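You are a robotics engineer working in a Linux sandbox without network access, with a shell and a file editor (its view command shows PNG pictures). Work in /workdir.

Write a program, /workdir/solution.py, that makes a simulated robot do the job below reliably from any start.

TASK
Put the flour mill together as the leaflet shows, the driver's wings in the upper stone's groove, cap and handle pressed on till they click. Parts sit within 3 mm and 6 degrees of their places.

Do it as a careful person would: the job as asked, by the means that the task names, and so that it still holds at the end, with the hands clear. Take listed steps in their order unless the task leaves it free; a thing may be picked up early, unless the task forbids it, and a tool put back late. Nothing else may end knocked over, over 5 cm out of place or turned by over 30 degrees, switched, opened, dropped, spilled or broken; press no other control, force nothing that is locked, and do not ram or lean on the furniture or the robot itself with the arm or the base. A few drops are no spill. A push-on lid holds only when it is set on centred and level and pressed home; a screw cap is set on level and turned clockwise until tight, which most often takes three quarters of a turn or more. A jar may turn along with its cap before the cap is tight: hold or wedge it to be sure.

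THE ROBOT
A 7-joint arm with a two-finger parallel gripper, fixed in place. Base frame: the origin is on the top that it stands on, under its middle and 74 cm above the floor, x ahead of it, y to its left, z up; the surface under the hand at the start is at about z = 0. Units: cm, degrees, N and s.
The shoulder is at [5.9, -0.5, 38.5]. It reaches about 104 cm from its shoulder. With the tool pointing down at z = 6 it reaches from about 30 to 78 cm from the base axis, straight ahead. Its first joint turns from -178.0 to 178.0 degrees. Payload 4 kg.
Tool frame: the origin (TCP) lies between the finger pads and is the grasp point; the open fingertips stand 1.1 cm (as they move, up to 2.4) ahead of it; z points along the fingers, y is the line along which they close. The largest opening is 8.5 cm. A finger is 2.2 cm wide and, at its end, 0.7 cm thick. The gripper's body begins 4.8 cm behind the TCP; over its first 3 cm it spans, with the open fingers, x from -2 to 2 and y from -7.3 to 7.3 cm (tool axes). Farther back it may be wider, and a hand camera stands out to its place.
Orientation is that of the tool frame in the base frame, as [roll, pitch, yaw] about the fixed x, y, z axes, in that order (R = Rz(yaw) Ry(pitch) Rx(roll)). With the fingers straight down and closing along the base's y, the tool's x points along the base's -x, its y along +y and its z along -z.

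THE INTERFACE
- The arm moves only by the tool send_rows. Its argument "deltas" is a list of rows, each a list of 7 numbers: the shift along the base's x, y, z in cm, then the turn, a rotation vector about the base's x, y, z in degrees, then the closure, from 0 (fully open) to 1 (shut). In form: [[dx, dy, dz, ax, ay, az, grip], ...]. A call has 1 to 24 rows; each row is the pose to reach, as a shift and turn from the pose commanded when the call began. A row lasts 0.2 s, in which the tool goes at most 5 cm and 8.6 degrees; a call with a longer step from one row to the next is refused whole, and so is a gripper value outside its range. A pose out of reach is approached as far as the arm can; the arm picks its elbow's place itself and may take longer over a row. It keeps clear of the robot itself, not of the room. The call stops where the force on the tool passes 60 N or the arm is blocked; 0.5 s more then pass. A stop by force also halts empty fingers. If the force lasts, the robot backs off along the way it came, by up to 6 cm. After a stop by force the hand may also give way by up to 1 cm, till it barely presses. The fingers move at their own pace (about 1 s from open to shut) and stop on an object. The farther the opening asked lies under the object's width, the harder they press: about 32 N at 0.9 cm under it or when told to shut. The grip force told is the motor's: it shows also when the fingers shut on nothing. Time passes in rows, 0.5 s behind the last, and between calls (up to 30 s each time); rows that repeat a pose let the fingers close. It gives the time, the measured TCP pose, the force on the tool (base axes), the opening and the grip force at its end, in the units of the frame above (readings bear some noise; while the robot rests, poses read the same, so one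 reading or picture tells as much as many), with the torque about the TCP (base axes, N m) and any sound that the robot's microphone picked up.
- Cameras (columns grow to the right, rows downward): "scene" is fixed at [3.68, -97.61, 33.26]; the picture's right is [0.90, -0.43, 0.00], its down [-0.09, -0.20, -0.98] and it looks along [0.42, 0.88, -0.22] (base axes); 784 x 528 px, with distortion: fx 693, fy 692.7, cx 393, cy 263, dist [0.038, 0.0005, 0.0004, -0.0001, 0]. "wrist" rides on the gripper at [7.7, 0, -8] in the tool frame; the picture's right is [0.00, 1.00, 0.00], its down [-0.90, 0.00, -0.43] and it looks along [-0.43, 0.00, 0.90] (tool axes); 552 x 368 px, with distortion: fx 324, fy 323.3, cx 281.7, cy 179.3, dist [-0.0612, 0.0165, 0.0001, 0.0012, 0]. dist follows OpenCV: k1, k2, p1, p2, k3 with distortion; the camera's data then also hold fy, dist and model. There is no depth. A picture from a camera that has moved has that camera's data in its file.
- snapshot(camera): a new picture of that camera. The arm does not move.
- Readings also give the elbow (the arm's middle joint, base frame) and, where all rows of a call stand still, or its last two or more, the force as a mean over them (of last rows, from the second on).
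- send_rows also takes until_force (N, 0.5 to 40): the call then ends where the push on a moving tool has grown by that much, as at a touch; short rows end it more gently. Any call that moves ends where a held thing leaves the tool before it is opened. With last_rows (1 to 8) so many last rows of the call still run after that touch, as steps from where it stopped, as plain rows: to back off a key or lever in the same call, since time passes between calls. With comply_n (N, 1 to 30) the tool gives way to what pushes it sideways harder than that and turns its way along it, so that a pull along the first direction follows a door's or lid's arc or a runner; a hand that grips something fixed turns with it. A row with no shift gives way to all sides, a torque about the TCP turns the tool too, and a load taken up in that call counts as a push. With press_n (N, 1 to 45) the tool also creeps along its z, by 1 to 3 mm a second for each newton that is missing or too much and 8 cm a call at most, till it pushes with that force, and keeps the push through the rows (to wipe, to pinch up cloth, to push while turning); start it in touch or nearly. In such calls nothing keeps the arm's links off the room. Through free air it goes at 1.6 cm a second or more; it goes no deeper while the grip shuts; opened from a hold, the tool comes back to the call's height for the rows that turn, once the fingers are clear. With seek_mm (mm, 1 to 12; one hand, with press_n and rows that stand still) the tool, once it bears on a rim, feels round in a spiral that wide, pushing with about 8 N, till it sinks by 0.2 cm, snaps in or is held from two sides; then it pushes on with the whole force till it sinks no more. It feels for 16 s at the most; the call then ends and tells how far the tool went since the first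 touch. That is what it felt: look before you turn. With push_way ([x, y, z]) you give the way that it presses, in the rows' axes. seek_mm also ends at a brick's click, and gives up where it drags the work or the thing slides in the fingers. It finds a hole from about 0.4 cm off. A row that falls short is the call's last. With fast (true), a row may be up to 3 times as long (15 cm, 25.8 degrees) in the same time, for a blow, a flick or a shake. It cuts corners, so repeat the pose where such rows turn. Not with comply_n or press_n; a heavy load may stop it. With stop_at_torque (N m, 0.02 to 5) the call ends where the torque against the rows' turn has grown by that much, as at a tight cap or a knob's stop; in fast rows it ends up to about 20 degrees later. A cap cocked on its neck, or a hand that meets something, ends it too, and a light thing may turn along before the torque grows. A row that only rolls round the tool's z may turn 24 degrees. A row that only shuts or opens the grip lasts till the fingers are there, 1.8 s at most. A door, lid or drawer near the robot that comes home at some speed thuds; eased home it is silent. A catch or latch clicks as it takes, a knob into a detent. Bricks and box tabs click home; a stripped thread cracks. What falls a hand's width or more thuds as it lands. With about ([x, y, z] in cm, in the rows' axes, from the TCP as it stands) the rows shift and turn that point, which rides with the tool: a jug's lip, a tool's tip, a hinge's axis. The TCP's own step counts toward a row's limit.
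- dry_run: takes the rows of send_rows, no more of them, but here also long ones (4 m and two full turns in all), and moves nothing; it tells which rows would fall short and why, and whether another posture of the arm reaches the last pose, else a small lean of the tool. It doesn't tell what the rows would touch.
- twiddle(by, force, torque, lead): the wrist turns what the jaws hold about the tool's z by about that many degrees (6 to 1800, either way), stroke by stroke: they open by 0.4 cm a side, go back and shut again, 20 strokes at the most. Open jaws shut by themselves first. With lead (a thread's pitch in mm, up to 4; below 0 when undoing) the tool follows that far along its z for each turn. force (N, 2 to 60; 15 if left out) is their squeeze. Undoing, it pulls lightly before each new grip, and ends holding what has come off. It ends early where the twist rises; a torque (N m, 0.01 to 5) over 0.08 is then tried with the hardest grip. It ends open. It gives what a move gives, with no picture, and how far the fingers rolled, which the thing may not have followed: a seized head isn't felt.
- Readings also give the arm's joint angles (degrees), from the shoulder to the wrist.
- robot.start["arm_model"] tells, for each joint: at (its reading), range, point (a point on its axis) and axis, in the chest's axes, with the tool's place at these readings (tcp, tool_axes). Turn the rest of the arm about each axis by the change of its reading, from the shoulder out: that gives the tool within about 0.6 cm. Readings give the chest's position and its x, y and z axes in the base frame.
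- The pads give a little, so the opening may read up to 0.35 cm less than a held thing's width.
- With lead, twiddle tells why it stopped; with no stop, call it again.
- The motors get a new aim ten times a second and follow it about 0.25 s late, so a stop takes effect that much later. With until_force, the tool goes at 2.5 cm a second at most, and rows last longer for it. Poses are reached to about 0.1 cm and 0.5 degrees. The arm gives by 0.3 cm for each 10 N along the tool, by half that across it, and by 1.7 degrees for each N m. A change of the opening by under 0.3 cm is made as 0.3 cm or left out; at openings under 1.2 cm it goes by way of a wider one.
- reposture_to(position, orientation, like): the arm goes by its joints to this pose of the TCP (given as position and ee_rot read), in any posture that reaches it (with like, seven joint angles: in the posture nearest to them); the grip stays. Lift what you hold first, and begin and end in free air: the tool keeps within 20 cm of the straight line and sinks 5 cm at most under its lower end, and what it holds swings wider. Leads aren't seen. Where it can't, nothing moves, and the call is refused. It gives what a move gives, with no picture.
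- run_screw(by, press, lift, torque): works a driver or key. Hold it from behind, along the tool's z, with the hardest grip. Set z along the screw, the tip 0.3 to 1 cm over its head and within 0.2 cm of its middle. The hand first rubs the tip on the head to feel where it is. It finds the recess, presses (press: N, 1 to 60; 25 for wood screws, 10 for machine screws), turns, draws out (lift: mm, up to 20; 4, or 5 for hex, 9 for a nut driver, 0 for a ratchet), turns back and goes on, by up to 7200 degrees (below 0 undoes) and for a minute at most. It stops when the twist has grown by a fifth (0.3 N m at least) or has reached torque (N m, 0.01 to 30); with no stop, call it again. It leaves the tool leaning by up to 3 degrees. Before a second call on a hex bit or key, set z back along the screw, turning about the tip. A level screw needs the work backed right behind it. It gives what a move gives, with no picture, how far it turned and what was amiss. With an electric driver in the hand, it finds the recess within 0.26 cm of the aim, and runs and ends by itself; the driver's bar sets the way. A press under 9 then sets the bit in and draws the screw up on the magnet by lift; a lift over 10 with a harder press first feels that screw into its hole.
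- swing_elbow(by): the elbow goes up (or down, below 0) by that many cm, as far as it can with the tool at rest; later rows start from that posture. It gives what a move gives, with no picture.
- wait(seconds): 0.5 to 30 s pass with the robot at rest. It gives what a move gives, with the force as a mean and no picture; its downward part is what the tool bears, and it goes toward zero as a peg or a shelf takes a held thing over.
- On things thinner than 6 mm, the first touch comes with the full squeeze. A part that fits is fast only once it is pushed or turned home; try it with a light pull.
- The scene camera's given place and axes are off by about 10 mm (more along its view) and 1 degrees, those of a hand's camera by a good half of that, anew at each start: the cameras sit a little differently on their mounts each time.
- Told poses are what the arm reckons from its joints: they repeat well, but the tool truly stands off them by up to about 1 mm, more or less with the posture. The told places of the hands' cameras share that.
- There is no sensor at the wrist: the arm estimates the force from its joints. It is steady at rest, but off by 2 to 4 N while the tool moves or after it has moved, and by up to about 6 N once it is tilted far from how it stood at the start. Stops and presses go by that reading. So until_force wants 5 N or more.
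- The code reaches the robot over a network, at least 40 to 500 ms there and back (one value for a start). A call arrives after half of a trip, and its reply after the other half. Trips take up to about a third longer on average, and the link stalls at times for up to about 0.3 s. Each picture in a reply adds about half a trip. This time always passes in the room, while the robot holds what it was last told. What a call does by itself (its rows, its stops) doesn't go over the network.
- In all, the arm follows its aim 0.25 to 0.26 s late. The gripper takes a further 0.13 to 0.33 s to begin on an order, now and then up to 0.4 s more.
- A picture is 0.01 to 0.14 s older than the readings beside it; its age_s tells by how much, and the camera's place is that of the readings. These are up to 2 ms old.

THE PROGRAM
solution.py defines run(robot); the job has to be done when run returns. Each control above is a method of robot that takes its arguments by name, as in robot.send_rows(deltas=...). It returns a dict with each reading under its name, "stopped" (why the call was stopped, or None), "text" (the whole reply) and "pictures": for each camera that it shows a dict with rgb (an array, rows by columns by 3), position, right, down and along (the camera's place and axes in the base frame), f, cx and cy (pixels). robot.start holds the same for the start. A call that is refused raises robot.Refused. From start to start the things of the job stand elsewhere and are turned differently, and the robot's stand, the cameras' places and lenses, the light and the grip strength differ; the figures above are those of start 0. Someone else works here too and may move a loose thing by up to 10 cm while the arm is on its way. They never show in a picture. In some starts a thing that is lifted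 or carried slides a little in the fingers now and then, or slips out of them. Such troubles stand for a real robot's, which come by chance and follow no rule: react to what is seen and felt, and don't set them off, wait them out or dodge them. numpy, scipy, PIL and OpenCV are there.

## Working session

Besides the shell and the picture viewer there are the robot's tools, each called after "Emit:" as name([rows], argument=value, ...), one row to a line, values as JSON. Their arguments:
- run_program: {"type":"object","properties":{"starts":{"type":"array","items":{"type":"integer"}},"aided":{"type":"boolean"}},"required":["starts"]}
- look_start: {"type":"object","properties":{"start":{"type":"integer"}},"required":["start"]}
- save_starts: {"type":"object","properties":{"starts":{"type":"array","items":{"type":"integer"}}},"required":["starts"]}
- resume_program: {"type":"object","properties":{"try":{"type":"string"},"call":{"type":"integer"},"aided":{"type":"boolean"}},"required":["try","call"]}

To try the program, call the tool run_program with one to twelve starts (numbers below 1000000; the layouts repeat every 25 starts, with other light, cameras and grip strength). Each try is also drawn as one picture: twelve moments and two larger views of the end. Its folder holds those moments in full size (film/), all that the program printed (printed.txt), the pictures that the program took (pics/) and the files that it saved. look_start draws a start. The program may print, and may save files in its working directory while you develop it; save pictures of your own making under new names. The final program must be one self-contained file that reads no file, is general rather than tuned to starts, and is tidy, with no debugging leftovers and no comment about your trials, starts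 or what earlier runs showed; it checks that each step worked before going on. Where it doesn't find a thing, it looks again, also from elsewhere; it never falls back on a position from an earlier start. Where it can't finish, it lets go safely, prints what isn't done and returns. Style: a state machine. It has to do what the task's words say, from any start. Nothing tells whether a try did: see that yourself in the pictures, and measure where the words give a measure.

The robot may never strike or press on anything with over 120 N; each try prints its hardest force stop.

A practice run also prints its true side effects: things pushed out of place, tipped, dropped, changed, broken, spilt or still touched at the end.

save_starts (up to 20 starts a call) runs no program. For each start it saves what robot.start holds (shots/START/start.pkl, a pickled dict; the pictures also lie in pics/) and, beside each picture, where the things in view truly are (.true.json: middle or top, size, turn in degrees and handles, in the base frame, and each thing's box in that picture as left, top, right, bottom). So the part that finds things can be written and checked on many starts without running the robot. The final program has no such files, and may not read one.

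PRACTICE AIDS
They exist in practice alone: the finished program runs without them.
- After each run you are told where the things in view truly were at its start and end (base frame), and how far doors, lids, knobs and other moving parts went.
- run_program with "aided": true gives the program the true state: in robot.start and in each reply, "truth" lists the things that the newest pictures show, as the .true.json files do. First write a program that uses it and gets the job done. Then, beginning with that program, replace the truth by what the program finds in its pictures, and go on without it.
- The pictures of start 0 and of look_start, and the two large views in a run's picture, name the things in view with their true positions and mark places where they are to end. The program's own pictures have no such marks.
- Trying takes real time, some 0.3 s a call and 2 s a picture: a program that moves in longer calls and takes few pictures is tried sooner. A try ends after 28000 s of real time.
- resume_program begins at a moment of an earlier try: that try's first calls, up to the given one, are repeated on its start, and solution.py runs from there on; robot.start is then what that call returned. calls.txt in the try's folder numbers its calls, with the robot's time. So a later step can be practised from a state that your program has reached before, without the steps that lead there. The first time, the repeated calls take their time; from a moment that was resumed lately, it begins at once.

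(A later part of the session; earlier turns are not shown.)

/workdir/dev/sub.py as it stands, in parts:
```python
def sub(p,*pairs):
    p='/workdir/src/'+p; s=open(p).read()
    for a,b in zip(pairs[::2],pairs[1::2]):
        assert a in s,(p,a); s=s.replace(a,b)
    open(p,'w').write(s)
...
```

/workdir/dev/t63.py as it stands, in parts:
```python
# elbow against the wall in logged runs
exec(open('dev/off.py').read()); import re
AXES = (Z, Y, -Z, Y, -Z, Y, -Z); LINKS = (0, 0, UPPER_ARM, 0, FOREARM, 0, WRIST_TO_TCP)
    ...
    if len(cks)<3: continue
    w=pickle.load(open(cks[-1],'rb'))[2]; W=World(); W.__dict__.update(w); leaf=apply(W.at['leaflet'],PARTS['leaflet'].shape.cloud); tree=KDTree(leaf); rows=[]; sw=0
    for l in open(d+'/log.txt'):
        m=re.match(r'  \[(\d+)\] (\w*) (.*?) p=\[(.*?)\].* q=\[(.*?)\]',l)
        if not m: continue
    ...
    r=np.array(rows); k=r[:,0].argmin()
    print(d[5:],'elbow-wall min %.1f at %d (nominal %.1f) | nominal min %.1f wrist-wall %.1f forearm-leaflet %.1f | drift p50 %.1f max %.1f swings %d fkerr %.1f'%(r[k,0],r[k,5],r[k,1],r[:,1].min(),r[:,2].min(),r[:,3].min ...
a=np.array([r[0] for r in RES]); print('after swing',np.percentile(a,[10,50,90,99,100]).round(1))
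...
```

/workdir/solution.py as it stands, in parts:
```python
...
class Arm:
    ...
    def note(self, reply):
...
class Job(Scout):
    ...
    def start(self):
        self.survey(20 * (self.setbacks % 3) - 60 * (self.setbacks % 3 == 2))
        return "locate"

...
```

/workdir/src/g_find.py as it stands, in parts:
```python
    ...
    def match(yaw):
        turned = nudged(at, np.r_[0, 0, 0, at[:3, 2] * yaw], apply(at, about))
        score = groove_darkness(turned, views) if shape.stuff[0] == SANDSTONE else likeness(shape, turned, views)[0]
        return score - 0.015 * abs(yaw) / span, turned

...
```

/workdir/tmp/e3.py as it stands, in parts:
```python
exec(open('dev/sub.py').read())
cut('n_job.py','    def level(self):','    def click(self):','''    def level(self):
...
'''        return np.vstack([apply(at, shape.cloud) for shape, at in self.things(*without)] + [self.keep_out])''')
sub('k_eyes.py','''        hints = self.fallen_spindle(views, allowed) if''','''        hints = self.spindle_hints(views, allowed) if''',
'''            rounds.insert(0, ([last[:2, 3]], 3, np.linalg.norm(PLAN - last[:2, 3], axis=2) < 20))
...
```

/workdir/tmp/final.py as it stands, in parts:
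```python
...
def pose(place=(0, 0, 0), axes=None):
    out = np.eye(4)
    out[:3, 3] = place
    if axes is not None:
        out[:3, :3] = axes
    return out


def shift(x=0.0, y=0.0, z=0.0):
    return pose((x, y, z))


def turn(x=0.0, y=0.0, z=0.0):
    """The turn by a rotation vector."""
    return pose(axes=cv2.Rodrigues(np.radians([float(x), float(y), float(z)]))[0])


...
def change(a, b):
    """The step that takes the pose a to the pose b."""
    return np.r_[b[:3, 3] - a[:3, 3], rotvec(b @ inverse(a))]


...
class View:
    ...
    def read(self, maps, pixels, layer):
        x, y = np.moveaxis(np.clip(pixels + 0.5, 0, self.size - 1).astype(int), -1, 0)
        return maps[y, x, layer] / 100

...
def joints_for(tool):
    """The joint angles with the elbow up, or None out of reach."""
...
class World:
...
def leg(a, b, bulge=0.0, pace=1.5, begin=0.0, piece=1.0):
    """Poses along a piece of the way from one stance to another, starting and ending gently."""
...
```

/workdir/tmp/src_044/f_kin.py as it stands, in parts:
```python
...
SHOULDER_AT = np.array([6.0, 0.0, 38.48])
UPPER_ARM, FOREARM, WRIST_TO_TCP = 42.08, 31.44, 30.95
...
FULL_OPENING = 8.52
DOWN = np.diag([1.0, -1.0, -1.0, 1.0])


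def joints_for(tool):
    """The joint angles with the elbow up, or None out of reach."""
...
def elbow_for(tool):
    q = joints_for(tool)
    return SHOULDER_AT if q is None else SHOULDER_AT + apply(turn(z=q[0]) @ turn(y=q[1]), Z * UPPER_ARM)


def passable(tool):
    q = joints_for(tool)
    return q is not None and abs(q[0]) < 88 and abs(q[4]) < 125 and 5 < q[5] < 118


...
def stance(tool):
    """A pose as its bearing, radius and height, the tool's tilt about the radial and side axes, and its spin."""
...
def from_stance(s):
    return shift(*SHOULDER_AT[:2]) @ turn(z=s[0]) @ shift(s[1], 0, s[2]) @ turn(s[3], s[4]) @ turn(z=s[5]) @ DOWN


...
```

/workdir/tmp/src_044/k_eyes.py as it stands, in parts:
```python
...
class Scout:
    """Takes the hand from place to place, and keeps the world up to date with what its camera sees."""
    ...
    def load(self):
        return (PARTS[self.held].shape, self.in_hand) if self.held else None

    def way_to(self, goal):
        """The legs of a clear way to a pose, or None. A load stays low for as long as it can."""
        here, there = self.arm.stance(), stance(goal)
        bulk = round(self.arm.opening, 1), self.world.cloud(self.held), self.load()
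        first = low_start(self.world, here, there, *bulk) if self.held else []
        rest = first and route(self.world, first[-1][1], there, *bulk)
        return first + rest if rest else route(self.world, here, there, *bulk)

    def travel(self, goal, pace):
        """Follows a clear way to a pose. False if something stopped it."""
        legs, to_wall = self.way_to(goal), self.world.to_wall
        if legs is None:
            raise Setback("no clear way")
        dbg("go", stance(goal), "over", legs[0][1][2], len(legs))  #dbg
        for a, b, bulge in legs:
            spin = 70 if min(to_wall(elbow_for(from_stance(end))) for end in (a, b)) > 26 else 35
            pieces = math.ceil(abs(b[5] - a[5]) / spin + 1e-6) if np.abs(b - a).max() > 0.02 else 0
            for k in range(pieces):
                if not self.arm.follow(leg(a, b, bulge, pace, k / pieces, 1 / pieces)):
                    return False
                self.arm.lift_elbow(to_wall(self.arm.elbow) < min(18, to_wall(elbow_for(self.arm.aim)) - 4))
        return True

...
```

```bash
cd /workdir; sed -i "s/W.__dict__.update(w); leaf/W.__dict__.update(w)\n    if 'leaflet' not in W.at: continue\n    leaf/" dev/t63.py; time python dev/t63.py '044*' '036*' '033*' 2>&1 | cut -c1-230
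```

```text
   hit [  5.6  25.   23.5  49.6  21.4 654.    1.1]
044_start28 elbow-wall min 5.4 at 657 (nominal 26.2) | nominal min 22.6 wrist-wall 15.9 forearm-leaflet 10.3 | drift p50 4.0 max 24.3 swings 39 fkerr 1.5
044_start29 elbow-wall min 11.2 at 605 (nominal 22.6) | nominal min 22.4 wrist-wall 17.0 forearm-leaflet 12.9 | drift p50 4.5 max 21.1 swings 48 fkerr 2.3
044_start31 elbow-wall min 10.5 at 327 (nominal 25.1) | nominal min 17.1 wrist-wall 10.0 forearm-leaflet 7.3 | drift p50 3.8 max 20.2 swings 37 fkerr 1.7
044_start33 elbow-wall min 11.7 at 663 (nominal 21.1) | nominal min 19.1 wrist-wall 14.5 forearm-leaflet 22.3 | drift p50 4.5 max 15.1 swings 36 fkerr 1.4
044_start34 elbow-wall min 14.4 at 601 (nominal 28.8) | nominal min 23.8 wrist-wall 19.4 forearm-leaflet 16.0 | drift p50 3.6 max 42.1 swings 37 fkerr 1.6
044_start36 elbow-wall min 45.9 at 801 (nominal 46.9) | nominal min 46.9 wrist-wall 19.0 forearm-leaflet 13.8 | drift p50 3.7 max 32.1 swings 36 fkerr 1.5
044_start37 elbow-wall min 13.4 at 715 (nominal 20.8) | nominal min 19.5 wrist-wall 10.6 forearm-leaflet 16.1 | drift p50 4.9 max 42.1 swings 36 fkerr 1.6
044_start43 elbow-wall min 21.7 at 512 (nominal 31.3) | nominal min 26.6 wrist-wall 18.8 forearm-leaflet 21.7 | drift p50 4.5 max 18.0 swings 32 fkerr 1.5
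044_start46 elbow-wall min 17.9 at 635 (nominal 29.5) | nominal min 28.3 wrist-wall 16.3 forearm-leaflet 24.7 | drift p50 3.6 max 18.3 swings 25 fkerr 1.4
044_start47 elbow-wall min 15.1 at 654 (nominal 27.2) | nominal min 21.0 wrist-wall 13.7 forearm-leaflet 12.8 | drift p50 3.5 max 19.5 swings 43 fkerr 1.7
044_start57 elbow-wall min 20.3 at 540 (nominal 34.5) | nominal min 25.3 wrist-wall 14.2 forearm-leaflet 11.5 | drift p50 4.4 max 20.6 swings 41 fkerr 1.5
044_start69 elbow-wall min 43.6 at 628 (nominal 46.4) | nominal min 46.4 wrist-wall 20.7 forearm-leaflet 13.1 | drift p50 3.6 max 14.9 swings 26 fkerr 1.5
036_start1 elbow-wall min 52.2 at 193 (nominal 55.9) | nominal min 53.4 wrist-wall 23.9 forearm-leaflet 22.3 | drift p50 3.4 max 14.8 swings 28 fkerr 1.6
036_start13 elbow-wall min 50.7 at 675 (nominal 52.7) | nominal min 52.7 wrist-wall 23.2 forearm-leaflet 15.8 | drift p50 3.4 max 20.0 swings 21 fkerr 1.7
036_start16 elbow-wall min 48.9 at 676 (nominal 51.0) | nominal min 50.6 wrist-wall 21.8 forearm-leaflet 16.2 | drift p50 4.0 max 16.1 swings 31 fkerr 1.6
036_start18 elbow-wall min 27.5 at 560 (nominal 44.3) | nominal min 31.9 wrist-wall 22.2 forearm-leaflet 15.1 | drift p50 4.9 max 17.8 swings 34 fkerr 1.5
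036_start19 elbow-wall min 48.2 at 277 (nominal 48.1) | nominal min 48.1 wrist-wall 17.4 forearm-leaflet 24.1 | drift p50 3.1 max 42.1 swings 34 fkerr 1.9
036_start24 elbow-wall min 18.5 at 377 (nominal 32.3) | nominal min 26.0 wrist-wall 32.8 forearm-leaflet 13.0 | drift p50 4.7 max 25.1 swings 45 fkerr 1.8
036_start32 elbow-wall min 16.1 at 316 (nominal 30.1) | nominal min 23.2 wrist-wall 11.3 forearm-leaflet 16.6 | drift p50 3.7 max 26.5 swings 32 fkerr 1.9
   hit [  5.3  22.2  20.9  32.2  17.9 530.    1.4]
036_start39 elbow-wall min 5.3 at 530 (nominal 22.2) | nominal min 21.5 wrist-wall 15.0 forearm-leaflet 14.1 | drift p50 3.7 max 17.9 swings 37 fkerr 1.6
036_start44 elbow-wall min 46.3 at 630 (nominal 46.4) | nominal min 46.4 wrist-wall 19.1 forearm-leaflet 17.9 | drift p50 4.5 max 17.8 swings 34 fkerr 1.5
036_start48 elbow-wall min 15.3 at 669 (nominal 25.8) | nominal min 24.4 wrist-wall 16.6 forearm-leaflet 21.8 | drift p50 3.3 max 13.9 swings 28 fkerr 1.6
036_start50 elbow-wall min 50.7 at 678 (nominal 53.0) | nominal min 52.7 wrist-wall 24.1 forearm-leaflet 19.0 | drift p50 3.6 max 16.0 swings 24 fkerr 1.6
036_start58 elbow-wall min 14.6 at 722 (nominal 24.4) | nominal min 21.7 wrist-wall 16.1 forearm-leaflet 15.0 | drift p50 4.1 max 30.0 swings 42 fkerr 1.9
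033_start13 elbow-wall min 52.9 at 294 (nominal 53.7) | nominal min 53.4 wrist-wall 23.1 forearm-leaflet 16.8 | drift p50 4.1 max 21.3 swings 47 fkerr 1.6
033_start14 elbow-wall min 12.0 at 370 (nominal 19.6) | nominal min 19.4 wrist-wall 14.6 forearm-leaflet 11.6 | drift p50 4.0 max 14.5 swings 37 fkerr 1.4
033_start15 elbow-wall min 45.5 at 792 (nominal 48.6) | nominal min 48.6 wrist-wall 21.3 forearm-leaflet 9.4 | drift p50 3.9 max 17.9 swings 36 fkerr 1.7
   hit [  5.7  19.   13.9  52.5  14.3 637.    0.7]
033_start17 elbow-wall min 5.7 at 637 (nominal 19.0) | nominal min 16.2 wrist-wall 10.8 forearm-leaflet 13.6 | drift p50 3.9 max 14.3 swings 28 fkerr 1.5
033_start18 elbow-wall min 16.0 at 510 (nominal 28.4) | nominal min 24.9 wrist-wall 10.5 forearm-leaflet 22.0 | drift p50 3.0 max 14.8 swings 24 fkerr 1.6
033_start19 elbow-wall min 43.9 at 425 (nominal 45.2) | nominal min 45.2 wrist-wall 14.9 forearm-leaflet 19.9 | drift p50 3.5 max 23.2 swings 69 fkerr 2.1
033_start20 elbow-wall min 18.6 at 286 (nominal 32.2) | nominal min 26.7 wrist-wall 23.3 forearm-leaflet 15.0 | drift p50 4.0 max 14.9 swings 33 fkerr 1.5
033_start21 elbow-wall min 21.6 at 620 (nominal 32.0) | nominal min 27.9 wrist-wall 15.5 forearm-leaflet 24.9 | drift p50 4.1 max 13.1 swings 25 fkerr 1.5
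033_start22 elbow-wall min 6.1 at 724 (nominal 26.0) | nominal min 18.4 wrist-wall 10.3 forearm-leaflet 10.7 | drift p50 3.9 max 22.0 swings 30 fkerr 1.7
033_start23 elbow-wall min 14.5 at 635 (nominal 26.5) | nominal min 24.5 wrist-wall 16.9 forearm-leaflet 22.0 | drift p50 3.9 max 21.3 swings 28 fkerr 1.5
033_start24 elbow-wall min 28.3 at 17 (nominal 27.3) | nominal min 23.9 wrist-wall 34.8 forearm-leaflet 16.8 | drift p50 1.7 max 42.1 swings 14 fkerr 1.9
after swing [ 1.9  5.6  7.4 16.7 42.1]
[42.1 42.1] ('036_start19', '380', 'by=4.46', '30,39,42,144,-10,28,-172')
[19.3 20.8] ('036_start24', '211', 'by=7.36', '-8,40,-61,137,2,28,169')
[19.  20.8] ('036_start24', '325', 'by=7.39', '-8,39,-61,137,1,28,170')
[18.6 19. ] ('044_start28', '638', 'by=6.82', '-17,59,-41,132,17,7,160')
[18.2 21.9] ('033_start22', '708', 'by=8.13', '-14,56,-42,133,9,8,166')
[18.1 20.2] ('044_start31', '320', 'by=7.46', '-14,59,-40,130,8,7,152')
[17.5 26.5] ('036_start32', '463', 'by=12.26', '-38,48,-46,136,-2,15,161')
[17.5 19.5] ('044_start47', '640', 'by=7.06', '-12,56,-40,133,-6,7,165')
real	0m7.538s
user	0m7.540s
sys	0m0.150s
```

```bash
cd /workdir; show(){ awk -v a=$2 -v b=$3 '/^  \[[0-9]+\]/{match($0,/[0-9]+/); n=substr($0,RSTART,RLENGTH)+0} n>=a && n<=b' runs/$1/log.txt | cut -c1-200; echo; }; show 044_start28 632 657; show 036_start39 520 531; show 033_start17 626 638; show 033_start22 703 726
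```

```text
  [632] swing_elbow by=2.6 p=[27.09,28.11,10.78] F=[0.2,0.9,0.5] w=8.51 q=[42,46,-16,109,16,43,74]  
  [633] wait seconds=0.5 p=[27.09,28.11,10.77] F=[0.2,0.9,0.5] w=8.51 q=[42,46,-16,109,16,43,74]  ['mean force: [0.27,0.87,0.51]']
  [634] snap
go [ 44.57  31.09   9.3   31.85 -10.51 143.3 ] over 9.3 1
  [635]  12x[0.68,-3.17,-0.73,24.81,5.08,20.12,0.0] p=[27.74,24.97,10.07] F=[-0.6,0.9,0.4] w=8.51 q=[11,47,-33,124,24,22,106]  
  [636] swing_elbow by=3.35 p=[27.74,24.96,10.03] F=[-0.7,1.4,-0.1] w=8.51 q=[22,43,-18,124,-8,20,138]  
  [637]  12x[0.33,-3.11,-0.73,26.28,-5.75,18.34,0.0] p=[28.1,21.82,9.31] F=[-0.6,0.9,1.5] w=8.51 q=[-18,59,-42,132,24,8,153]  
  [638] swing_elbow by=6.82 p=[28.14,21.83,9.33] F=[-0.7,0.7,1.4] w=8.51 q=[-17,59,-41,132,17,7,160]  ['out of reach,approached as far as the arm can: row 1']
  [639] wait seconds=0.5 p=[28.13,21.83,9.32] F=[-0.7,0.7,1.4] w=8.51 q=[-17,59,-41,132,17,7,160]  ['mean force: [-0.73,0.73,1.41]']
  [640] snap
measure handle 0.58 at [25.89 26.73  2.29] yaw 111.6 tilt 83.9 ERR [-0.01 -0.07  0.09] y0.0 t-1
== plan handle
  [time] 07:06:37 cpu 369 sim 1517 send_rows 1208 wait 95 snapshot 67 swing_elbow 34
plan 2.0 [-1.63  0.    4.29] 0.59 [ 51.61  34.81   4.12  10.17  10.14 -29.55] 4.6 3.57 [  16.43   44.9    21.73  -66.99   20.35 -106.9 ] 4.6 False
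== pick handle
  [time] 07:06:46 cpu 372 sim 1517 send_rows 1208 wait 95 snapshot 67 swing_elbow 34
go [ 51.13  34.64   9.1   10.09  10.22 -29.08] over 9.1 1
  [641]  16x[-0.03,1.68,-0.07,-23.7,23.29,-47.07,0.0] p=[28.03,23.56,9.27] F=[-0.3,0.9,0.6] w=8.51 q=[3,49,-29,128,-12,13,121]  
  [642] swing_elbow by=2.88 p=[28.03,23.58,9.28] F=[-0.5,0.5,-0.3] w=8.51 q=[22,44,-2,129,-62,26,169]  
  [643]  16x[-0.12,1.71,-0.07,-24.16,13.13,-50.5,0.0] p=[27.98,25.17,9.19] F=[-0.4,0.0,0.0] w=8.51 q=[48,44,20,124,-56,36,96]  
  [644]  16x[-0.22,1.73,-0.07,-23.7,2.55,-52.26,0.0] p=[27.72,26.96,9.1] F=[-1.0,0.6,1.3] w=8.51 q=[71,51,40,116,-53,50,29]  
  [645] swing_elbow by=4.33 p=[27.77,27.0,9.12] F=[-0.5,1.1,1.2] w=8.51 q=[58,46,20,116,-37,39,14]  
  [646]  3x[0.0,0.0,0.0,0.0,0.0,0.0,0.46] p=[27.77,26.99,9.12] F=[-0.4,1.1,1.3] w=4.6 q=[58,46,20,116,-37,39,14]  ['mean force: [-0.43,1.09,1.21]']
  [647] wait seconds=0.5 p=[27.77,26.99,9.12] F=[-0.5,1.1,1.3] w=4.6 q=[58,46,20,116,-37,39,14]  ['mean force: [-0.44,1.1,1.22]']
  [648] snap
before pick [0.63] [ 0.01  0.   -0.   -0.01  0.02 -0.25]
  [649]  3x[-0.1,0.11,-2.0,0.08,0.07,-0.34,0.46] until_force=12 p=[27.56,27.05,7.05] F=[-0.5,1.0,1.1] w=4.6 q=[56,48,18,116,-39,37,15]  
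  [650]  11x[-0.07,0.19,-2.99,0.0,0.0,0.0,0.46] until_force=9 p=[27.53,27.3,4.09] F=[0.3,0.4,0.7] w=4.6 q=[55,52,16,115,-42,33,17]  
  [651]  3x[0.0,0.0,0.0,0.0,0.0,0.0,1.0] p=[27.53,27.29,4.1] F=[0.4,0.5,0.8] w=2.55 q=[55,52,16,115,-42,33,17]  ['mean force: [0.32,0.48,0.79]']
gripped 2.55 2.6 [ 0.09  0.06 -0.04]
  [652]  6x[0.09,-0.22,3.49,0.0,0.0,0.0,1.0] p=[27.69,27.04,7.63] F=[0.8,0.7,-0.2] w=2.55 q=[56,48,18,116,-38,37,14]  
== carry handle
  [time] 07:07:12 cpu 372 sim 1550 send_rows 1226 wait 95 snapshot 68 swing_elbow 37
go [  16.58   45.27   27.03  -66.35   22.37 -108.64] over 9.1 5
  [653]  1x[-0.0,0.0,1.5,0.0,0.0,0.0,1.0] p=[27.72,27.0,9.12] F=[1.6,0.7,-0.6] w=2.55 q=[57,46,20,116,-37,39,13]  
  [654]  24x[13.75,-6.33,0.0,-40.22,-39.71,-61.5,1.0] p=[39.85,22.37,9.7] F=[0.2,0.8,-0.7] w=2.55 q=[80,67,54,95,-27,59,-59] stopped in row 23: the arm was blocked (forearm on something outside); the 
!! setback carry stopped on the way: stopped in row 23: the arm was blocked (forearm on something outside); the commanded pose is now the measured one
== recover handle
  [time] 07:07:21 cpu 373 sim 1557 send_rows 1234 wait 95 snapshot 68 swing_elbow 37
  [655]  24x[0.0,0.0,14.22,0.0,0.0,0.0,1.0] until_force=15 p=[39.89,22.37,23.98] F=[-0.2,0.6,-0.7] w=2.55 q=[84,53,62,92,-17,73,-58]  ['hardest press of base,trunk or arm so far: 56 N','stops so far: 
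  [656]  3x[0.0,0.0,1.78,0.0,0.0,0.0,1.0] until_force=15 p=[39.82,22.37,25.75] F=[0.3,0.5,-0.9] w=2.55 q=[84,52,63,92,-16,75,-58]  ['hardest press of base,trunk or arm so far: 56 N','stops so far: 1']
== carry handle
  [time] 07:07:30 cpu 373 sim 1564 send_rows 1243 wait 95 snapshot 68 swing_elbow 37
go [  16.58   45.27   27.03  -66.35   22.37 -108.64] over 27.03 1
  [657]  11x[5.04,-4.22,0.67,-17.29,-18.78,-21.01,1.0] p=[44.89,18.18,26.4] F=[0.1,1.3,-0.2] w=2.55 q=[80,68,72,81,-14,84,-80]  ['hardest press of base,trunk or arm so far: 56 N','stops so far: 1']

  [520] wait seconds=0.5 p=[55.47,9.41,25.08] F=[0.9,0.4,-1.8] w=8.51 q=[7,39,-22,85,30,66,12]  ['mean force: [0.92,0.59,-1.72]']
  [521] snap
mill [0.38] at [55.65  6.3   3.53] yaw 137.4 tilt 0.0 ERR [ 0.05 -0.    0.03] y0.4 t0
spindle [ 0.02 -0.08  3.94  0.67 -0.43 91.66] at [54.89  5.52 11.77] yaw -130.9 tilt 0.7 ERR [-0.01  0.02 -0.03] y1.1 t-0
check 0.39 [0.13 0.01] at [54.86  5.49  8.93] yaw 92.9 tilt 0.1 ERR [-0.04 -0.01  0.03] y0.0 t0
== locate hoop
  [time] 02:40:27 cpu 297 sim 1362 send_rows 1004 wait 102 snapshot 80 swing_elbow 22
go [27.02 36.79 15.98  0.    0.   42.75] over 15.98 1
  [522]  8x[-16.63,7.29,-9.1,14.53,3.92,18.33,0.0] p=[38.73,16.71,16.01] F=[0.7,0.7,-2.4] w=8.51 q=[6,35,-30,120,31,33,13]  
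  [523] wait seconds=0.5 p=[38.8,16.67,15.98] F=[0.9,0.4,-2.3] w=8.51 q=[6,35,-30,119,31,33,13]  ['mean force: [0.92,0.46,-2.43]']
  [524] snap
go [ 21.77  36.04  15.98   0.     0.   -72.  ] over 15.98 1
  [525]  14x[0.4,-1.66,-0.0,0.02,-0.04,-60.06,0.0] p=[39.23,15.04,16.01] F=[0.2,2.4,-3.4] w=8.51 q=[15,32,-13,120,14,30,-28]  
  [526]  14x[0.32,-1.66,-0.0,0.02,-0.02,-60.06,0.0] p=[39.56,13.39,16.0] F=[0.4,1.5,-2.6] w=8.51 q=[24,31,4,121,-5,28,-67]  
  [527] wait seconds=0.5 p=[39.56,13.38,15.99] F=[0.3,1.8,-2.8] w=8.51 q=[24,31,4,121,-5,28,-67]  ['mean force: [0.59,1.82,-2.83]']
  [528] snap
go [  33.33   31.62   14.5   -31.9   -10.37 -128.56] over 14.5 1
  [529]  12x[-3.48,2.26,-0.74,-9.31,-14.18,-22.31,0.0] p=[36.02,15.6,15.22] F=[0.7,1.1,-1.3] w=8.51 q=[66,34,32,130,-3,18,-109]  
  [530]  12x[-3.58,1.7,-0.74,-1.91,-20.28,-19.95,0.0] p=[33.55,16.81,14.9] F=[-1.4,1.6,-2.4] w=8.51 q=[94,45,50,134,-12,16,-133] stopped in row 10: the arm was blocked (forearm on something outside); 
!! setback locate stopped on the way: stopped in row 10: the arm was blocked (forearm on something outside); the commanded pose is now the measured one
== recover hopper
  [time] 02:40:43 cpu 298 sim 1386 send_rows 1016 wait 104 snapshot 81 swing_elbow 22
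  [531]  3x[0.0,0.0,0.0,0.0,0.0,0.0,0.0] p=[33.54,16.81,14.89] F=[-1.4,1.5,-2.7] w=8.51 q=[94,45,50,134,-12,16,-133]  ['mean force: [-1.46,1.6,-2.68]','the forearm leant on something,up to 19 N','hard
== locate hopper
  [time] 02:40:44 cpu 298 sim 1387 send_rows 1017 wait 104 snapshot 81 swing_elbow 22
go [  21.88   34.53   15.98    0.      0.   -117.11] over 15.98 1

  [626]  15x[0.67,-0.38,0.01,0.0,0.0,60.04,0.0] p=[35.75,36.21,9.95] F=[-1.3,1.5,0.1] w=8.5 q=[43,47,-12,102,17,33,16]  
  [627] wait seconds=0.5 p=[35.74,36.22,9.96] F=[-1.2,1.5,0.2] w=8.5 q=[43,47,-12,102,17,33,16]  ['mean force: [-1.25,1.43,0.23]']
  [628] snap
go [ 51.63  47.99   9.98   0.     0.   135.1 ] over 9.98 1
  [629]  13x[0.07,0.73,0.01,-0.07,0.11,52.59,0.0] p=[35.81,36.91,9.95] F=[-2.3,2.5,1.6] w=8.5 q=[34,50,-26,100,33,37,55]  
  [630] swing_elbow by=1.78 p=[35.86,36.93,9.99] F=[-1.9,0.8,1.8] w=8.5 q=[42,48,-13,101,17,34,68]  
  [631]  13x[0.06,0.73,0.01,-0.0,0.08,52.59,0.0] p=[35.86,37.63,10.02] F=[-1.8,0.4,1.5] w=8.5 q=[35,51,-27,99,34,39,106]  
  [632] swing_elbow by=1.91 p=[35.88,37.65,10.02] F=[-2.9,0.9,0.6] w=8.5 q=[44,48,-12,99,16,34,121]  
  [633] wait seconds=0.5 p=[35.88,37.64,9.99] F=[-3.1,0.7,0.5] w=8.5 q=[44,48,-12,99,16,34,121]  ['mean force: [-2.94,0.8,0.53]']
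  [634] snap
measure cap 0.71 at [35.02 37.28  2.25] yaw -133.7 tilt 91.0
== plan cap
  [time] 00:17:58 cpu 288 sim 1485 send_rows 1275 wait 108 snapshot 78 swing_elbow 22
plan 3.2 [-1.93  0.    2.1 ] 1.77 [ 53.43  47.65   4.14 -19.92  10.35 -95.85] 4.18 5.39 [  4.6   46.62  20.35 -68.82 -12.93 100.62] 4.18 False
== pick cap
  [time] 00:18:00 cpu 290 sim 1485 send_rows 1275 wait 108 snapshot 78 swing_elbow 22
go [ 53.32  48.34   9.09 -19.94  10.31 -95.74] over 9.09 1
  [635]  15x[-0.23,0.29,-0.22,-3.42,-4.75,-57.22,0.0] p=[35.64,37.92,9.79] F=[-1.6,-0.4,0.4] w=8.5 q=[59,48,7,97,0,38,75]  
  [636]  15x[-0.24,0.28,-0.22,-1.03,-9.85,-56.66,0.0] p=[35.42,38.23,9.54] F=[-2.2,0.0,-0.9] w=8.5 q=[75,53,27,94,-16,44,28]  
  [637]  15x[-0.24,0.28,-0.22,1.39,-14.85,-55.57,0.0] p=[36.19,38.56,10.39] F=[-3.0,0.0,2.3] w=8.5 q=[83,58,40,90,-25,51,-22] stopped in row 15: the arm was blocked (forearm on something outside); the
!! setback pick stopped on the way: stopped in row 15: the arm was blocked (forearm on something outside); the commanded pose is now the measured one
== recover cap
  [time] 00:18:08 cpu 290 sim 1500 send_rows 1283 wait 108 snapshot 78 swing_elbow 22
  [638]  3x[0.0,0.0,0.0,0.0,0.0,0.0,0.0] p=[36.21,38.55,10.41] F=[-3.0,0.1,2.3] w=8.5 q=[83,58,40,90,-25,51,-22]  ['mean force: [-2.93,-0.05,2.32]','hardest press of base,trunk or arm so far: 73 N','s
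== locate cap
  [time] 00:18:09 cpu 290 sim 1501 send_rows 1284 wait 108 snapshot 78 swing_elbow 22
go [ 51.92  46.37  10.04   0.     0.   -29.82] over 10.04 1

  [703]  13x[-1.74,0.64,0.17,2.81,-10.55,44.24,0.0] p=[26.77,27.87,11.59] F=[1.0,-0.9,-0.4] w=8.51 q=[35,38,-16,124,8,20,59]  
  [704]  13x[-1.75,0.53,0.17,-1.34,-7.56,44.96,0.0] p=[25.02,28.4,11.75] F=[1.0,0.1,-0.4] w=8.51 q=[45,37,-15,126,27,20,77]  
  [705] wait seconds=0.5 p=[25.02,28.38,11.74] F=[1.1,0.2,-0.3] w=8.51 q=[45,37,-15,126,27,20,77]  ['mean force: [1.08,0.16,-0.32]']
  [706] snap
go [ 47.33  31.37  10.49  31.65 -11.11 142.22] over 10.49 1
  [707]  19x[2.32,-5.3,-1.26,33.0,7.6,29.07,0.0] p=[27.34,23.08,10.51] F=[2.0,1.6,-0.7] w=8.51 q=[-19,60,-49,133,49,12,126]  
  [708] swing_elbow by=8.13 p=[27.34,23.08,10.51] F=[2.6,1.5,-0.4] w=8.51 q=[-14,56,-42,133,9,8,166]  ['out of reach,approached as far as the arm can: row 1']
  [709] wait seconds=0.5 p=[27.34,23.09,10.51] F=[2.6,1.5,-0.4] w=8.51 q=[-14,56,-42,133,9,8,166]  ['mean force: [2.58,1.48,-0.4]']
  [710] snap
measure handle 0.58 at [25.8  27.73  2.18] yaw -11.8 tilt 85.2
== plan handle
  [time] 00:21:25 cpu 273 sim 1714 send_rows 1427 wait 130 snapshot 100 swing_elbow 30
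plan 3.2 [-1.91  0.    4.39] 3.97 [  52.43   32.48    4.21   18.44   -8.69 -158.65] 3.4 3.67 [  12.09   43.78   21.82  -68.78   12.83 -100.55] 4.6 False
== pick handle
  [time] 00:21:28 cpu 275 sim 1714 send_rows 1427 wait 130 snapshot 100 swing_elbow 30
go [  50.52   32.97    9.06   18.72   -8.07 -156.74] over 9.06 1
  [711]  15x[-0.05,0.46,-0.29,-16.88,26.76,-50.05,0.0] p=[27.28,23.56,10.25] F=[1.7,-0.6,-1.8] w=8.51 q=[-9,53,-37,133,-11,6,124]  
  [712] swing_elbow by=4.24 p=[27.29,23.55,10.24] F=[-0.5,0.4,-2.4] w=8.51 q=[-3,50,-29,134,-55,11,168]  ['out of reach,approached as far as the arm can: row 1']
  [713]  15x[-0.06,0.47,-0.29,-15.8,24.65,-51.45,0.0] p=[27.21,24.01,9.94] F=[2.7,-0.3,-0.7] w=8.51 q=[6,47,-21,134,-70,14,120]  
  [714]  15x[-0.06,0.47,-0.29,-14.65,22.5,-52.74,0.0] p=[27.2,24.5,9.64] F=[1.1,0.3,-0.9] w=8.51 q=[18,44,-9,134,-79,20,66]  
  [715]  15x[-0.07,0.47,-0.29,-13.41,20.34,-53.92,0.0] p=[27.1,24.91,9.37] F=[-0.3,-0.6,-0.8] w=8.51 q=[26,43,-2,134,-83,22,8]  
  [716]  15x[-0.08,0.47,-0.29,-12.11,18.16,-54.98,0.0] p=[27.02,25.42,9.1] F=[0.9,-1.3,-2.2] w=8.51 q=[32,43,2,134,-85,22,-53]  
  [717]  3x[0.0,0.0,0.0,0.0,0.0,0.0,0.6] p=[27.01,25.41,9.09] F=[0.9,-1.3,-2.3] w=3.45 q=[32,43,2,134,-85,22,-52]  ['mean force: [0.84,-1.3,-2.26]']
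  [718] wait seconds=0.5 p=[27.02,25.41,9.09] F=[0.8,-1.3,-2.3] w=3.45 q=[32,43,2,134,-85,22,-52]  ['mean force: [0.84,-1.3,-2.26]']
  [719] snap
before pick [0.5] [-0.01  0.02  0.    0.01 -0.    0.05]
  [720]  3x[-0.46,0.11,-1.97,-0.12,-0.02,-0.02,0.6] until_force=12 p=[26.58,25.52,7.03] F=[2.4,-0.3,-1.1] w=3.45 q=[33,46,1,134,-95,21,-43]  
  [721]  10x[-0.7,0.18,-2.91,0.0,0.0,0.0,0.6] until_force=9 p=[25.84,25.69,4.18] F=[0.8,-1.0,-1.3] w=3.45 q=[36,52,4,134,-108,25,-30]  
  [722]  3x[0.0,0.0,0.0,0.0,0.0,0.0,1.0] p=[25.85,25.7,4.21] F=[0.7,-0.9,-0.9] w=2.6 q=[36,52,4,134,-108,25,-30]  ['mean force: [0.75,-0.95,-1.1]']
gripped 2.6 2.6 [-0.04  0.06  0.03]
  [723]  10x[1.39,-0.36,5.83,0.0,0.0,0.0,1.0] p=[27.26,25.34,10.04] F=[0.6,0.2,-0.7] w=2.6 q=[33,41,3,133,-78,22,-60]  
== carry handle
  [time] 00:21:48 cpu 275 sim 1752 send_rows 1445 wait 130 snapshot 100 swing_elbow 31
go [  12.01   44.14   27.27  -68.53   14.11 -101.62] over 27.27 1
  [724]  24x[14.36,-7.41,10.54,-51.49,-18.51,11.47,1.0] p=[41.63,17.94,20.59] F=[-1.1,-2.4,-0.7] w=2.6 q=[85,54,60,104,-13,55,-122]  
  [725]  18x[7.63,-8.81,6.7,-36.92,13.48,-1.97,1.0] p=[49.26,9.13,27.22] F=[-0.5,-5.4,-3.0] w=2.6 q=[71,72,62,80,6,82,-112]  
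  [726] swing_elbow by=9.99 p=[49.27,9.16,27.27] F=[-0.8,-4.9,-3.7] w=2.6 q=[49,59,13,78,39,95,-142]  
== align handle
  [time] 00:21:59 cpu 275 sim 1765 send_rows 1453 wait 130 snapshot 100 swing_elbow 33
```

```bash
cd /workdir; cat dev/sub.py; cat > /tmp/e1.py <<'EOF'
exec(open('dev/sub.py').read())
sub('f_kin.py', '''DOWN = np.diag([1.0, -1.0, -1.0, 1.0])
''', '''DOWN = np.diag([1.0, -1.0, -1.0, 1.0])
JOINT_AXES = np.array([Z, Y, -Z, Y, -Z, Y, -Z])
LINKS = (0, 0, UPPER_ARM, 0, FOREARM, 0, WRIST_TO_TCP)
''', '''def passable(tool):''', '''def link_ends(joints):
    frames = [pose(SHOULDER_AT)]
    for axis, length, by in zip(JOINT_AXES, LINKS, joints):
        frames.append(frames[-1] @ turn(*axis * by) @ shift(z=length))
    return np.array(frames[1:])


def elbow_path(joints, poses):
    """Where the elbow goes while the arm follows the poses with the least turning of its joints."""
    frames = link_ends(joints)
    for aim in poses:
        for _ in range(2):
            axes = np.einsum("nij,nj->ni", frames[:, :3, :3], JOINT_AXES)
            rates = np.c_[np.radians(np.cross(axes, frames[-1, :3, 3] - frames[:, :3, 3])), axes].T
            joints = joints + np.linalg.pinv(rates, 1e-3) @ change(frames[-1] @ turn(z=180), aim)
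            frames = link_ends(joints)
        yield frames[3, :3, 3]


def passable(tool):''')
sub('k_eyes.py', '''    def travel(self, goal, pace):
        """Follows a clear way to a pose. False if something stopped it."""
        legs, to_wall = self.way_to(goal), self.world.to_wall
''', '''    def elbow_strays(self, poses):
        """Whether the elbow would drift far from its place on top, or toward the wall, on the way through the poses."""
        to_wall = self.world.to_wall
        return any(np.linalg.norm(elbow - top) > 14 or to_wall(elbow) < min(16, to_wall(top) - 6)
                   for elbow, top in zip(elbow_path(self.arm.joints, poses), map(elbow_for, poses)))

    def travel(self, goal, pace):
        """Follows a clear way to a pose, with halts to bring the elbow back. False if something stopped it."""
        legs, to_wall = self.way_to(goal), self.world.to_wall
''', '''            spin = 70 if min(to_wall(elbow_for(from_stance(end))) for end in (a, b)) > 26 else 35
            pieces = math.ceil(abs(b[5] - a[5]) / spin + 1e-6) if np.abs(b - a).max() > 0.02 else 0
            for k in range(pieces):
                if not self.arm.follow(leg(a, b, bulge, pace, k / pieces, 1 / pieces)):
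                    return False
                self.arm.lift_elbow(to_wall(self.arm.elbow) < min(18, to_wall(elbow_for(self.arm.aim)) - 4))
''', '''            left = 1.0 if np.abs(b - a).max() > 0.02 else 0.0
            while left > 0.001:
                piece = left / math.ceil(left * abs(b[5] - a[5]) / 70 + 1e-6)
                while piece > 0.1 and self.elbow_strays(leg(a, b, bulge, pace, 1 - left, piece)):
                    piece *= 0.7
                if not self.arm.follow(leg(a, b, bulge, pace, 1 - left, piece)):
                    return False
                left -= piece
                self.arm.lift_elbow(to_wall(self.arm.elbow) < min(20, to_wall(elbow_for(self.arm.aim)) - 3))
''')
EOF
python /tmp/e1.py; cat dev/off.py | head -40
cat > dev/t64.py <<'EOF'
# simulate travel with the elbow predictor on logged moves
exec(open('dev/off.py').read()); import re, time
def follow(q,poses):
    fr=link_ends(q); out=[]
    for aim in poses:
        for _ in range(2):
            axes=np.einsum("nij,nj->ni",fr[:,:3,:3],JOINT_AXES); J=np.c_[np.radians(np.cross(axes,fr[-1,:3,3]-fr[:,:3,3])),axes].T
            q=q+np.linalg.pinv(J,1e-3)@change(fr[-1]@turn(z=180),aim); fr=link_ends(q)
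        out.append(fr[3,:3,3])
    return q,out
def swing_up(q,tool):
    for _ in range(200):
        fr=link_ends(q); e=fr[3,:3,3]
        if np.linalg.norm(e-elbow_for(tool))<5.5: break
        axes=np.einsum("nij,nj->ni",fr[:,:3,:3],JOINT_AXES); J=np.c_[np.radians(np.cross(axes,fr[-1,:3,3]-fr[:,:3,3])),axes].T
        n=np.linalg.svd(J)[2][-1]*2
        q2=max((q+n,q-n),key=lambda q:link_ends(q)[3,2,3])
        if abs(q2[6])>169: break
        q=follow(q2,[tool])[0]
    return q
class A:
    def follow(s,poses):
        s.joints,es=follow(s.joints,poses); s.aim=poses[-1]; s.elbow=es[-1]; s.low=min(s.low,min(map(s.W.to_wall,es))); s.n+=1; return True
    def lift_elbow(s,anyway):
        if anyway or (elbow_for(s.aim)-s.elbow)[2]>1.5: s.joints=swing_up(s.joints,s.aim); s.sw+=1
for d in [d for g in sys.argv[1:] for d in sorted(glob.glob('runs/'+g))]:
    cks=sorted(glob.glob(d+'/ck*')); w=pickle.load(open(cks[-1],'rb'))[2]; W=World(); W.__dict__.update(w)
    S=Scout.__new__(Scout); S.world=W; a=S.arm=A(); a.W=W; a.low=99; a.n=a.sw=0; goes=0; t=time.time(); q=None; most=0
    for l in open(d+'/log.txt'):
        m=re.match(r'  \[(\d+)\] (\w*) (.*?) p=\[(.*?)\].* q=\[(.*?)\]',l)
        if m: q=np.array(eval(m[5]),float); n=m[1]
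        m=re.match(r'go \[(.*?)\]',l)
        if m and q is not None:
            b=np.array(m[1].split(),float); tool=link_ends(q)[-1]@turn(z=180); here=stance(tool); here[5]+=360*round((q[6]-here[5])/360)
            a.joints=q; S.way_to=lambda goal:[(here,b,0.0)]; low=a.low; n0=a.n; S.travel(from_stance(b),4.5); goes+=1; most=max(most,a.n-n0)
            if a.low<min(low,12): print('  low',n,round(a.low,1))
    print(d[5:],'goes',goes,'pieces',a.n,'most',most,'swings',a.sw,'elbow-wall min %.1f'%a.low,'cpu %.0f'%(time.time()-t))
EOF
dev/build.sh 99; python dev/t64.py 044_start28 036_start39 033_start17 033_start22 044_start36 2>&1 | grep -v '^go'
```

```text
def sub(p,*pairs):
    p='/workdir/src/'+p; s=open(p).read()
    for a,b in zip(pairs[::2],pairs[1::2]):
        assert a in s,(p,a); s=s.replace(a,b)
    open(p,'w').write(s)
def cut(p,a,b,new):
    p='/workdir/src/'+p; s=open(p).read(); i=s.index(a); j=s.index(b,i+1) if b else len(s)
    open(p,'w').write(s[:i]+new+s[j:])
import sys; sys.path.insert(0,'dev')
exec(open('dev/lib.py').read())
class R: pass
def state(run,n):
    ck=max(int(f[-8:-4]) for f in glob.glob(f'runs/{run}/ck*') if int(f[-8:-4])<n)
    return pickle.load(open(f'runs/{run}/ck{ck:04d}.pkl','rb'))
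def V(run,n):
    st,d,w,a,T=state(run,n)
    D=pickle.load(open(f'runs/{run}/s{n:04d}.pkl','rb')); c=D['pictures']['wrist']; v=View(c,campose(c)@inverse(a['told_mount']),d['mount'],d['table']); v.hand=(hand_shape(D['grip_width']),v.tool); v.screens=[v.hand]; v.truth={t['name']:t for t in D.get('truth') or []}; return v
def terr(name,at,v):
    t=v.truth.get(TN[name]); c=apply(at,PARTS[name].shape.middle)
    return 'no truth' if not t else f"{(c-t['centre']).round(2)} y{wrap(heading(at[:,0])-t['yaw'],PARTS[name].period or 1):.1f} tilt {angle(at[:3,2],Z):.1f}/{t['tilt']}"
def fixw(w):
    if 'fittings' in w['at']: f=w['at'].pop('fittings'); w['at'].update(socket=f,peg=f)
    return w
def world_of(run,n):
    st,d,w,a,T=state(run,n); W=World(); W.__dict__.update(fixw(w)); return W,d,T
def survey_of(run):
    fs=sorted(glob.glob(f'runs/{run}/ck*')); st,d,w,a,T=pickle.load(open(fs[1],'rb')); n1=int(fs[1][-8:-4]); vs=[]
    for f in sorted(glob.glob(f'runs/{run}/s0*.pkl')):
        if int(f[-8:-4])>n1: break
        D=pickle.load(open(f,'rb')); c=D['pictures']['wrist']; v=View(c,campose(c)@inverse(a['told_mount']),d['mount'],d['table']); v.hand=(hand_shape(D['grip_width']),v.tool); v.screens=[v.hand]; vs.append(v)
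    W=World(); W.__dict__.update(fixw(w)); S=Scout.__new__(Scout); S.world=W; S.held=None; S.passed_over=(); S.mount=d['mount']; S.table=d['table']
    class F: truth=T; log=sys.stdout; n=0
    REC[0]=F; return S,vs,T
def truth_of(n):
    T={}
    for k in (n,n%25,n%25+25):
        for f in glob.glob(f'shots/{k}/pics/*.true.json'):
            d=json.load(open(f)); d=d if isinstance(d,list) else d['things']
            for t in d: T.setdefault(t['name'],t)
    return T
def first_views(run,count=6):
    st,d,w,a,T=state(run,1); vs=[]
    for f in sorted(glob.glob(f'runs/{run}/s0*.pkl'))[:count]:
        D=pickle.load(open(f,'rb')); c=D['pictures']['wrist']; v=View(c,campose(c)@inverse(a['told_mount']),a['told_mount'],None); v.hand=(hand_shape(D['grip_width']),v.tool); v.screens=[v.hand]; vs.append(v)
    t=table_colour(vs)
    for v in vs: v.table=t
    return vs
def true_pose(name,T):
lint done
  low 656 6.3
044_start28 goes 138 pieces 234 most 5 swings 50 elbow-wall min 6.3 cpu 6
  low 527 7.8
  low 531 7.6
036_start39 goes 162 pieces 278 most 6 swings 49 elbow-wall min 7.6 cpu 6
  low 633 8.9
  low 638 6.3
033_start17 goes 160 pieces 287 most 9 swings 54 elbow-wall min 6.3 cpu 5
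033_start22 goes 163 pieces 258 most 6 swings 38 elbow-wall min 16.5 cpu 6
044_start36 goes 163 pieces 286 most 5 swings 42 elbow-wall min 47.9 cpu 7
```

```bash
cd /workdir; cat > /tmp/t.py <<'EOF'
src=open('dev/t64.py').read().split("for d in [d for g")[0]
exec(src)
for run,q,b in (('036_start39',[24,31,4,121,-5,28,-67],[33.33,31.62,14.5,-31.9,-10.37,-128.56]),('033_start17',[44,48,-12,99,16,34,121],[53.32,48.34,9.09,-19.94,10.31,-95.74])):
    cks=sorted(glob.glob('runs/'+run+'/ck*')); w=pickle.load(open(cks[-1],'rb'))[2]; W=World(); W.__dict__.update(w)
    class B(A):
        def follow(s,poses):
            A.follow(s,poses); print('piece',len(poses),s.joints.round(),'wall %.1f nominal %.1f drift %.1f'%(W.to_wall(s.elbow),W.to_wall(elbow_for(s.aim)),np.linalg.norm(s.elbow-elbow_for(s.aim))),joints_for(s.aim).round()); return True
        def lift_elbow(s,anyway):
            A.lift_elbow(s,anyway); print('   lift',anyway,s.joints.round(),'wall %.1f'%W.to_wall(link_ends(s.joints)[3,:3,3]))
    S=Scout.__new__(Scout); S.world=W; a=S.arm=B(); a.W=W; a.low=99; a.n=a.sw=0; q=np.array(q,float); b=np.array(b)
    tool=link_ends(q)[-1]@turn(z=180); here=stance(tool); a.joints=q; S.way_to=lambda goal:[(here,b,0.0)]; S.travel(from_stance(b),4.5)
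EOF
python /tmp/t.py
```

```text
go [  33.33   31.62   14.5   -31.9   -10.37 -128.56] over 14.5 1
piece 12 [  65.   35.   31.  129.   -4.   18. -108.] wall 19.6 nominal 29.0 drift 9.5 [  42.   31.    0.  129.   42.   25. -154.]
   lift True [  55.   32.   18.  129.   20.   20. -132.] wall 23.7
piece 5 [  71.   36.   29.  131.   20.   17. -146.] wall 16.9 nominal 25.9 drift 9.0 [ 50.  33.   0. 131.  54.  28. 179.]
   lift True [  63.   34.   17.  131.   38.   21. -165.] wall 20.6
piece 3 [  73.   37.   24.  132.   38.   20. -175.] wall 16.2 nominal 23.7 drift 7.6 [ 55.  35.   0. 132.  59.  31. 163.]
   lift True [  73.   37.   24.  132.   38.   20. -175.] wall 16.2
piece 2 [  79.   39.   27.  132.   38.   20. -182.] wall 13.3 nominal 22.1 drift 9.1 [ 59.  36.   0. 132.  62.  33. 154.]
   lift True [  79.   39.   27.  132.   38.   20. -182.] wall 13.3
piece 2 [  84.   41.   30.  133.   37.   19. -187.] wall 10.5 nominal 20.6 drift 10.5 [ 62.  37.   0. 133.  63.  34. 146.]
   lift True [  84.   41.   30.  133.   37.   19. -187.] wall 10.5
piece 2 [  89.   43.   33.  133.   36.   19. -192.] wall 7.8 nominal 18.9 drift 11.9 [ 65.  39.   0. 133.  65.  36. 138.]
   lift True [  89.   43.   33.  133.   36.   19. -192.] wall 7.8
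go [ 53.32  48.34   9.09 -19.94  10.31 -95.74] over 9.09 1
piece 15 [60. 49.  7. 96. -1. 38. 75.] wall 19.7 nominal 22.1 drift 2.4 [55. 49.  0. 96.  8. 38. 68.]
   lift False [60. 49.  7. 96. -1. 38. 75.] wall 19.7
piece 8 [67. 51. 16. 94. -8. 40. 52.] wall 15.5 nominal 21.1 drift 5.7 [57. 50.  0. 94. 11. 40. 36.]
   lift True [66. 51. 15. 94. -7. 40. 51.] wall 15.9
piece 5 [ 70.  52.  21.  93. -12.  42.  37.] wall 13.5 nominal 20.6 drift 7.3 [58. 50.  0. 93. 13. 42. 17.]
   lift True [67. 51. 16. 93. -5. 41. 32.] wall 15.3
piece 6 [ 73.  53.  23.  92. -11.  44.  14.] wall 12.1 nominal 19.8 drift 8.0 [59. 51.  0. 92. 14. 44. -7.]
   lift True [68. 52. 15. 92. -3. 43.  7.] wall 14.6
piece 5 [73. 54. 21. 91. -8. 45. -8.] wall 12.0 nominal 19.2 drift 7.5 [ 60.  52.   0.  91.  16.  46. -27.]
   lift True [ 69.  53.  15.  91.  -0.  45. -14.] wall 14.2
piece 6 [ 74.  55.  22.  89.  -6.  47. -32.] wall 11.2 nominal 18.4 drift 7.6 [ 61.  53.   0.  89.  17.  48. -50.]
   lift True [ 70.  54.  15.  89.   1.  47. -38.] wall 13.4
piece 6 [ 75.  56.  22.  88.  -4.  49. -56.] wall 10.3 nominal 17.6 drift 7.8 [ 62.  54.   0.  88.  19.  51. -75.]
   lift True [ 71.  55.  16.  88.   3.  49. -62.] wall 12.5
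piece 6 [ 76.  57.  22.  86.  -3.  51. -80.] wall 9.6 nominal 16.9 drift 7.8 [ 63.  55.   0.  86.  20.  53. -98.]
   lift True [ 72.  56.  15.  86.   5.  51. -86.] wall 11.8
piece 6 [  77.   58.   22.   85.   -1.   53. -104.] wall 8.9 nominal 16.2 drift 7.8 [  64.   56.    0.   85.   21.   56. -121.]
   lift True [  73.   57.   15.   85.    6.   53. -110.] wall 11.1
```

```bash
cd /workdir; python - <<'EOF'
import pickle
M=pickle.load(open('shots/0/start.pkl','rb'))['arm_model']; print(M['range'])
EOF
cat dev/build.sh; grep -n "dev_main" -B3 -A6 dev/rec.py | head -60
cat > dev/x_swing.py <<'EOF'
def dev_main(robot):
    S = Scout(robot); arm = S.arm
    def tell(tag):
        print(tag, np.round(arm.joints), "drift %.1f sunk %.2f" % (np.linalg.norm(arm.elbow - elbow_for(arm.aim)), (elbow_for(arm.aim) - arm.elbow)[2]))
    a = arm.stance(); b = np.array([20, 45, 30, 0, 0, 0.0]); arm.follow(leg(a, b, 0, 4.5))
    for k, extra in enumerate((0.6, 0.6, 1.5, 1.5, 3, 3, 8, 8)):
        a = arm.stance(); b[5] = 60 * (-1) ** k
        arm.follow(leg(a, b, 0, 4.5)); tell("moved")
        r = robot.swing_elbow(by=float(max((elbow_for(arm.aim) - arm.elbow)[2], 0) + extra)); t = r["t"]; arm.note(r); tell("  swung %.1f t %.1f %s" % (extra, t, r.get("stopped")))
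        r = robot.swing_elbow(by=float(max((elbow_for(arm.aim) - arm.elbow)[2], 0) + extra)); arm.note(r); tell("  again t %.1f %s" % (r["t"] - t, r.get("stopped")))
EOF
dev/build.sh 99 "" dev/x_swing.py; grep -n "^RESUME" solution.py
```

```text
[[-175.0, 175.0], [-126.0, 126.0], [-175.0, 175.0], [2.0, 145.0], [-175.0, 175.0], [-117.0, 117.0], [-175.0, 175.0]]
#!/bin/bash
# usage: build.sh LIMIT [RESUME-tuple] [extra file]
cd /workdir
{ cat src/[a-z]_*.py dev/rec.py; echo "LIMIT=${1:-99}"; echo "RESUME=${2:-None}"; [ -n "$3" ] && cat "$3"; } > solution.py
python dev/lint.py solution.py
72-    robot=REC[0]=Rec(robot)
73-    try:
74-        if RESUME: resume(robot)
75:        elif 'dev_main' in globals(): dev_main(robot)
76-        else: Job(robot).run()
77-    except Exception as e:
78-        dbg('!! CRASH',traceback.format_exc()); print('CRASH',repr(e)[:80])
lint done
2538:RESUME=None
```

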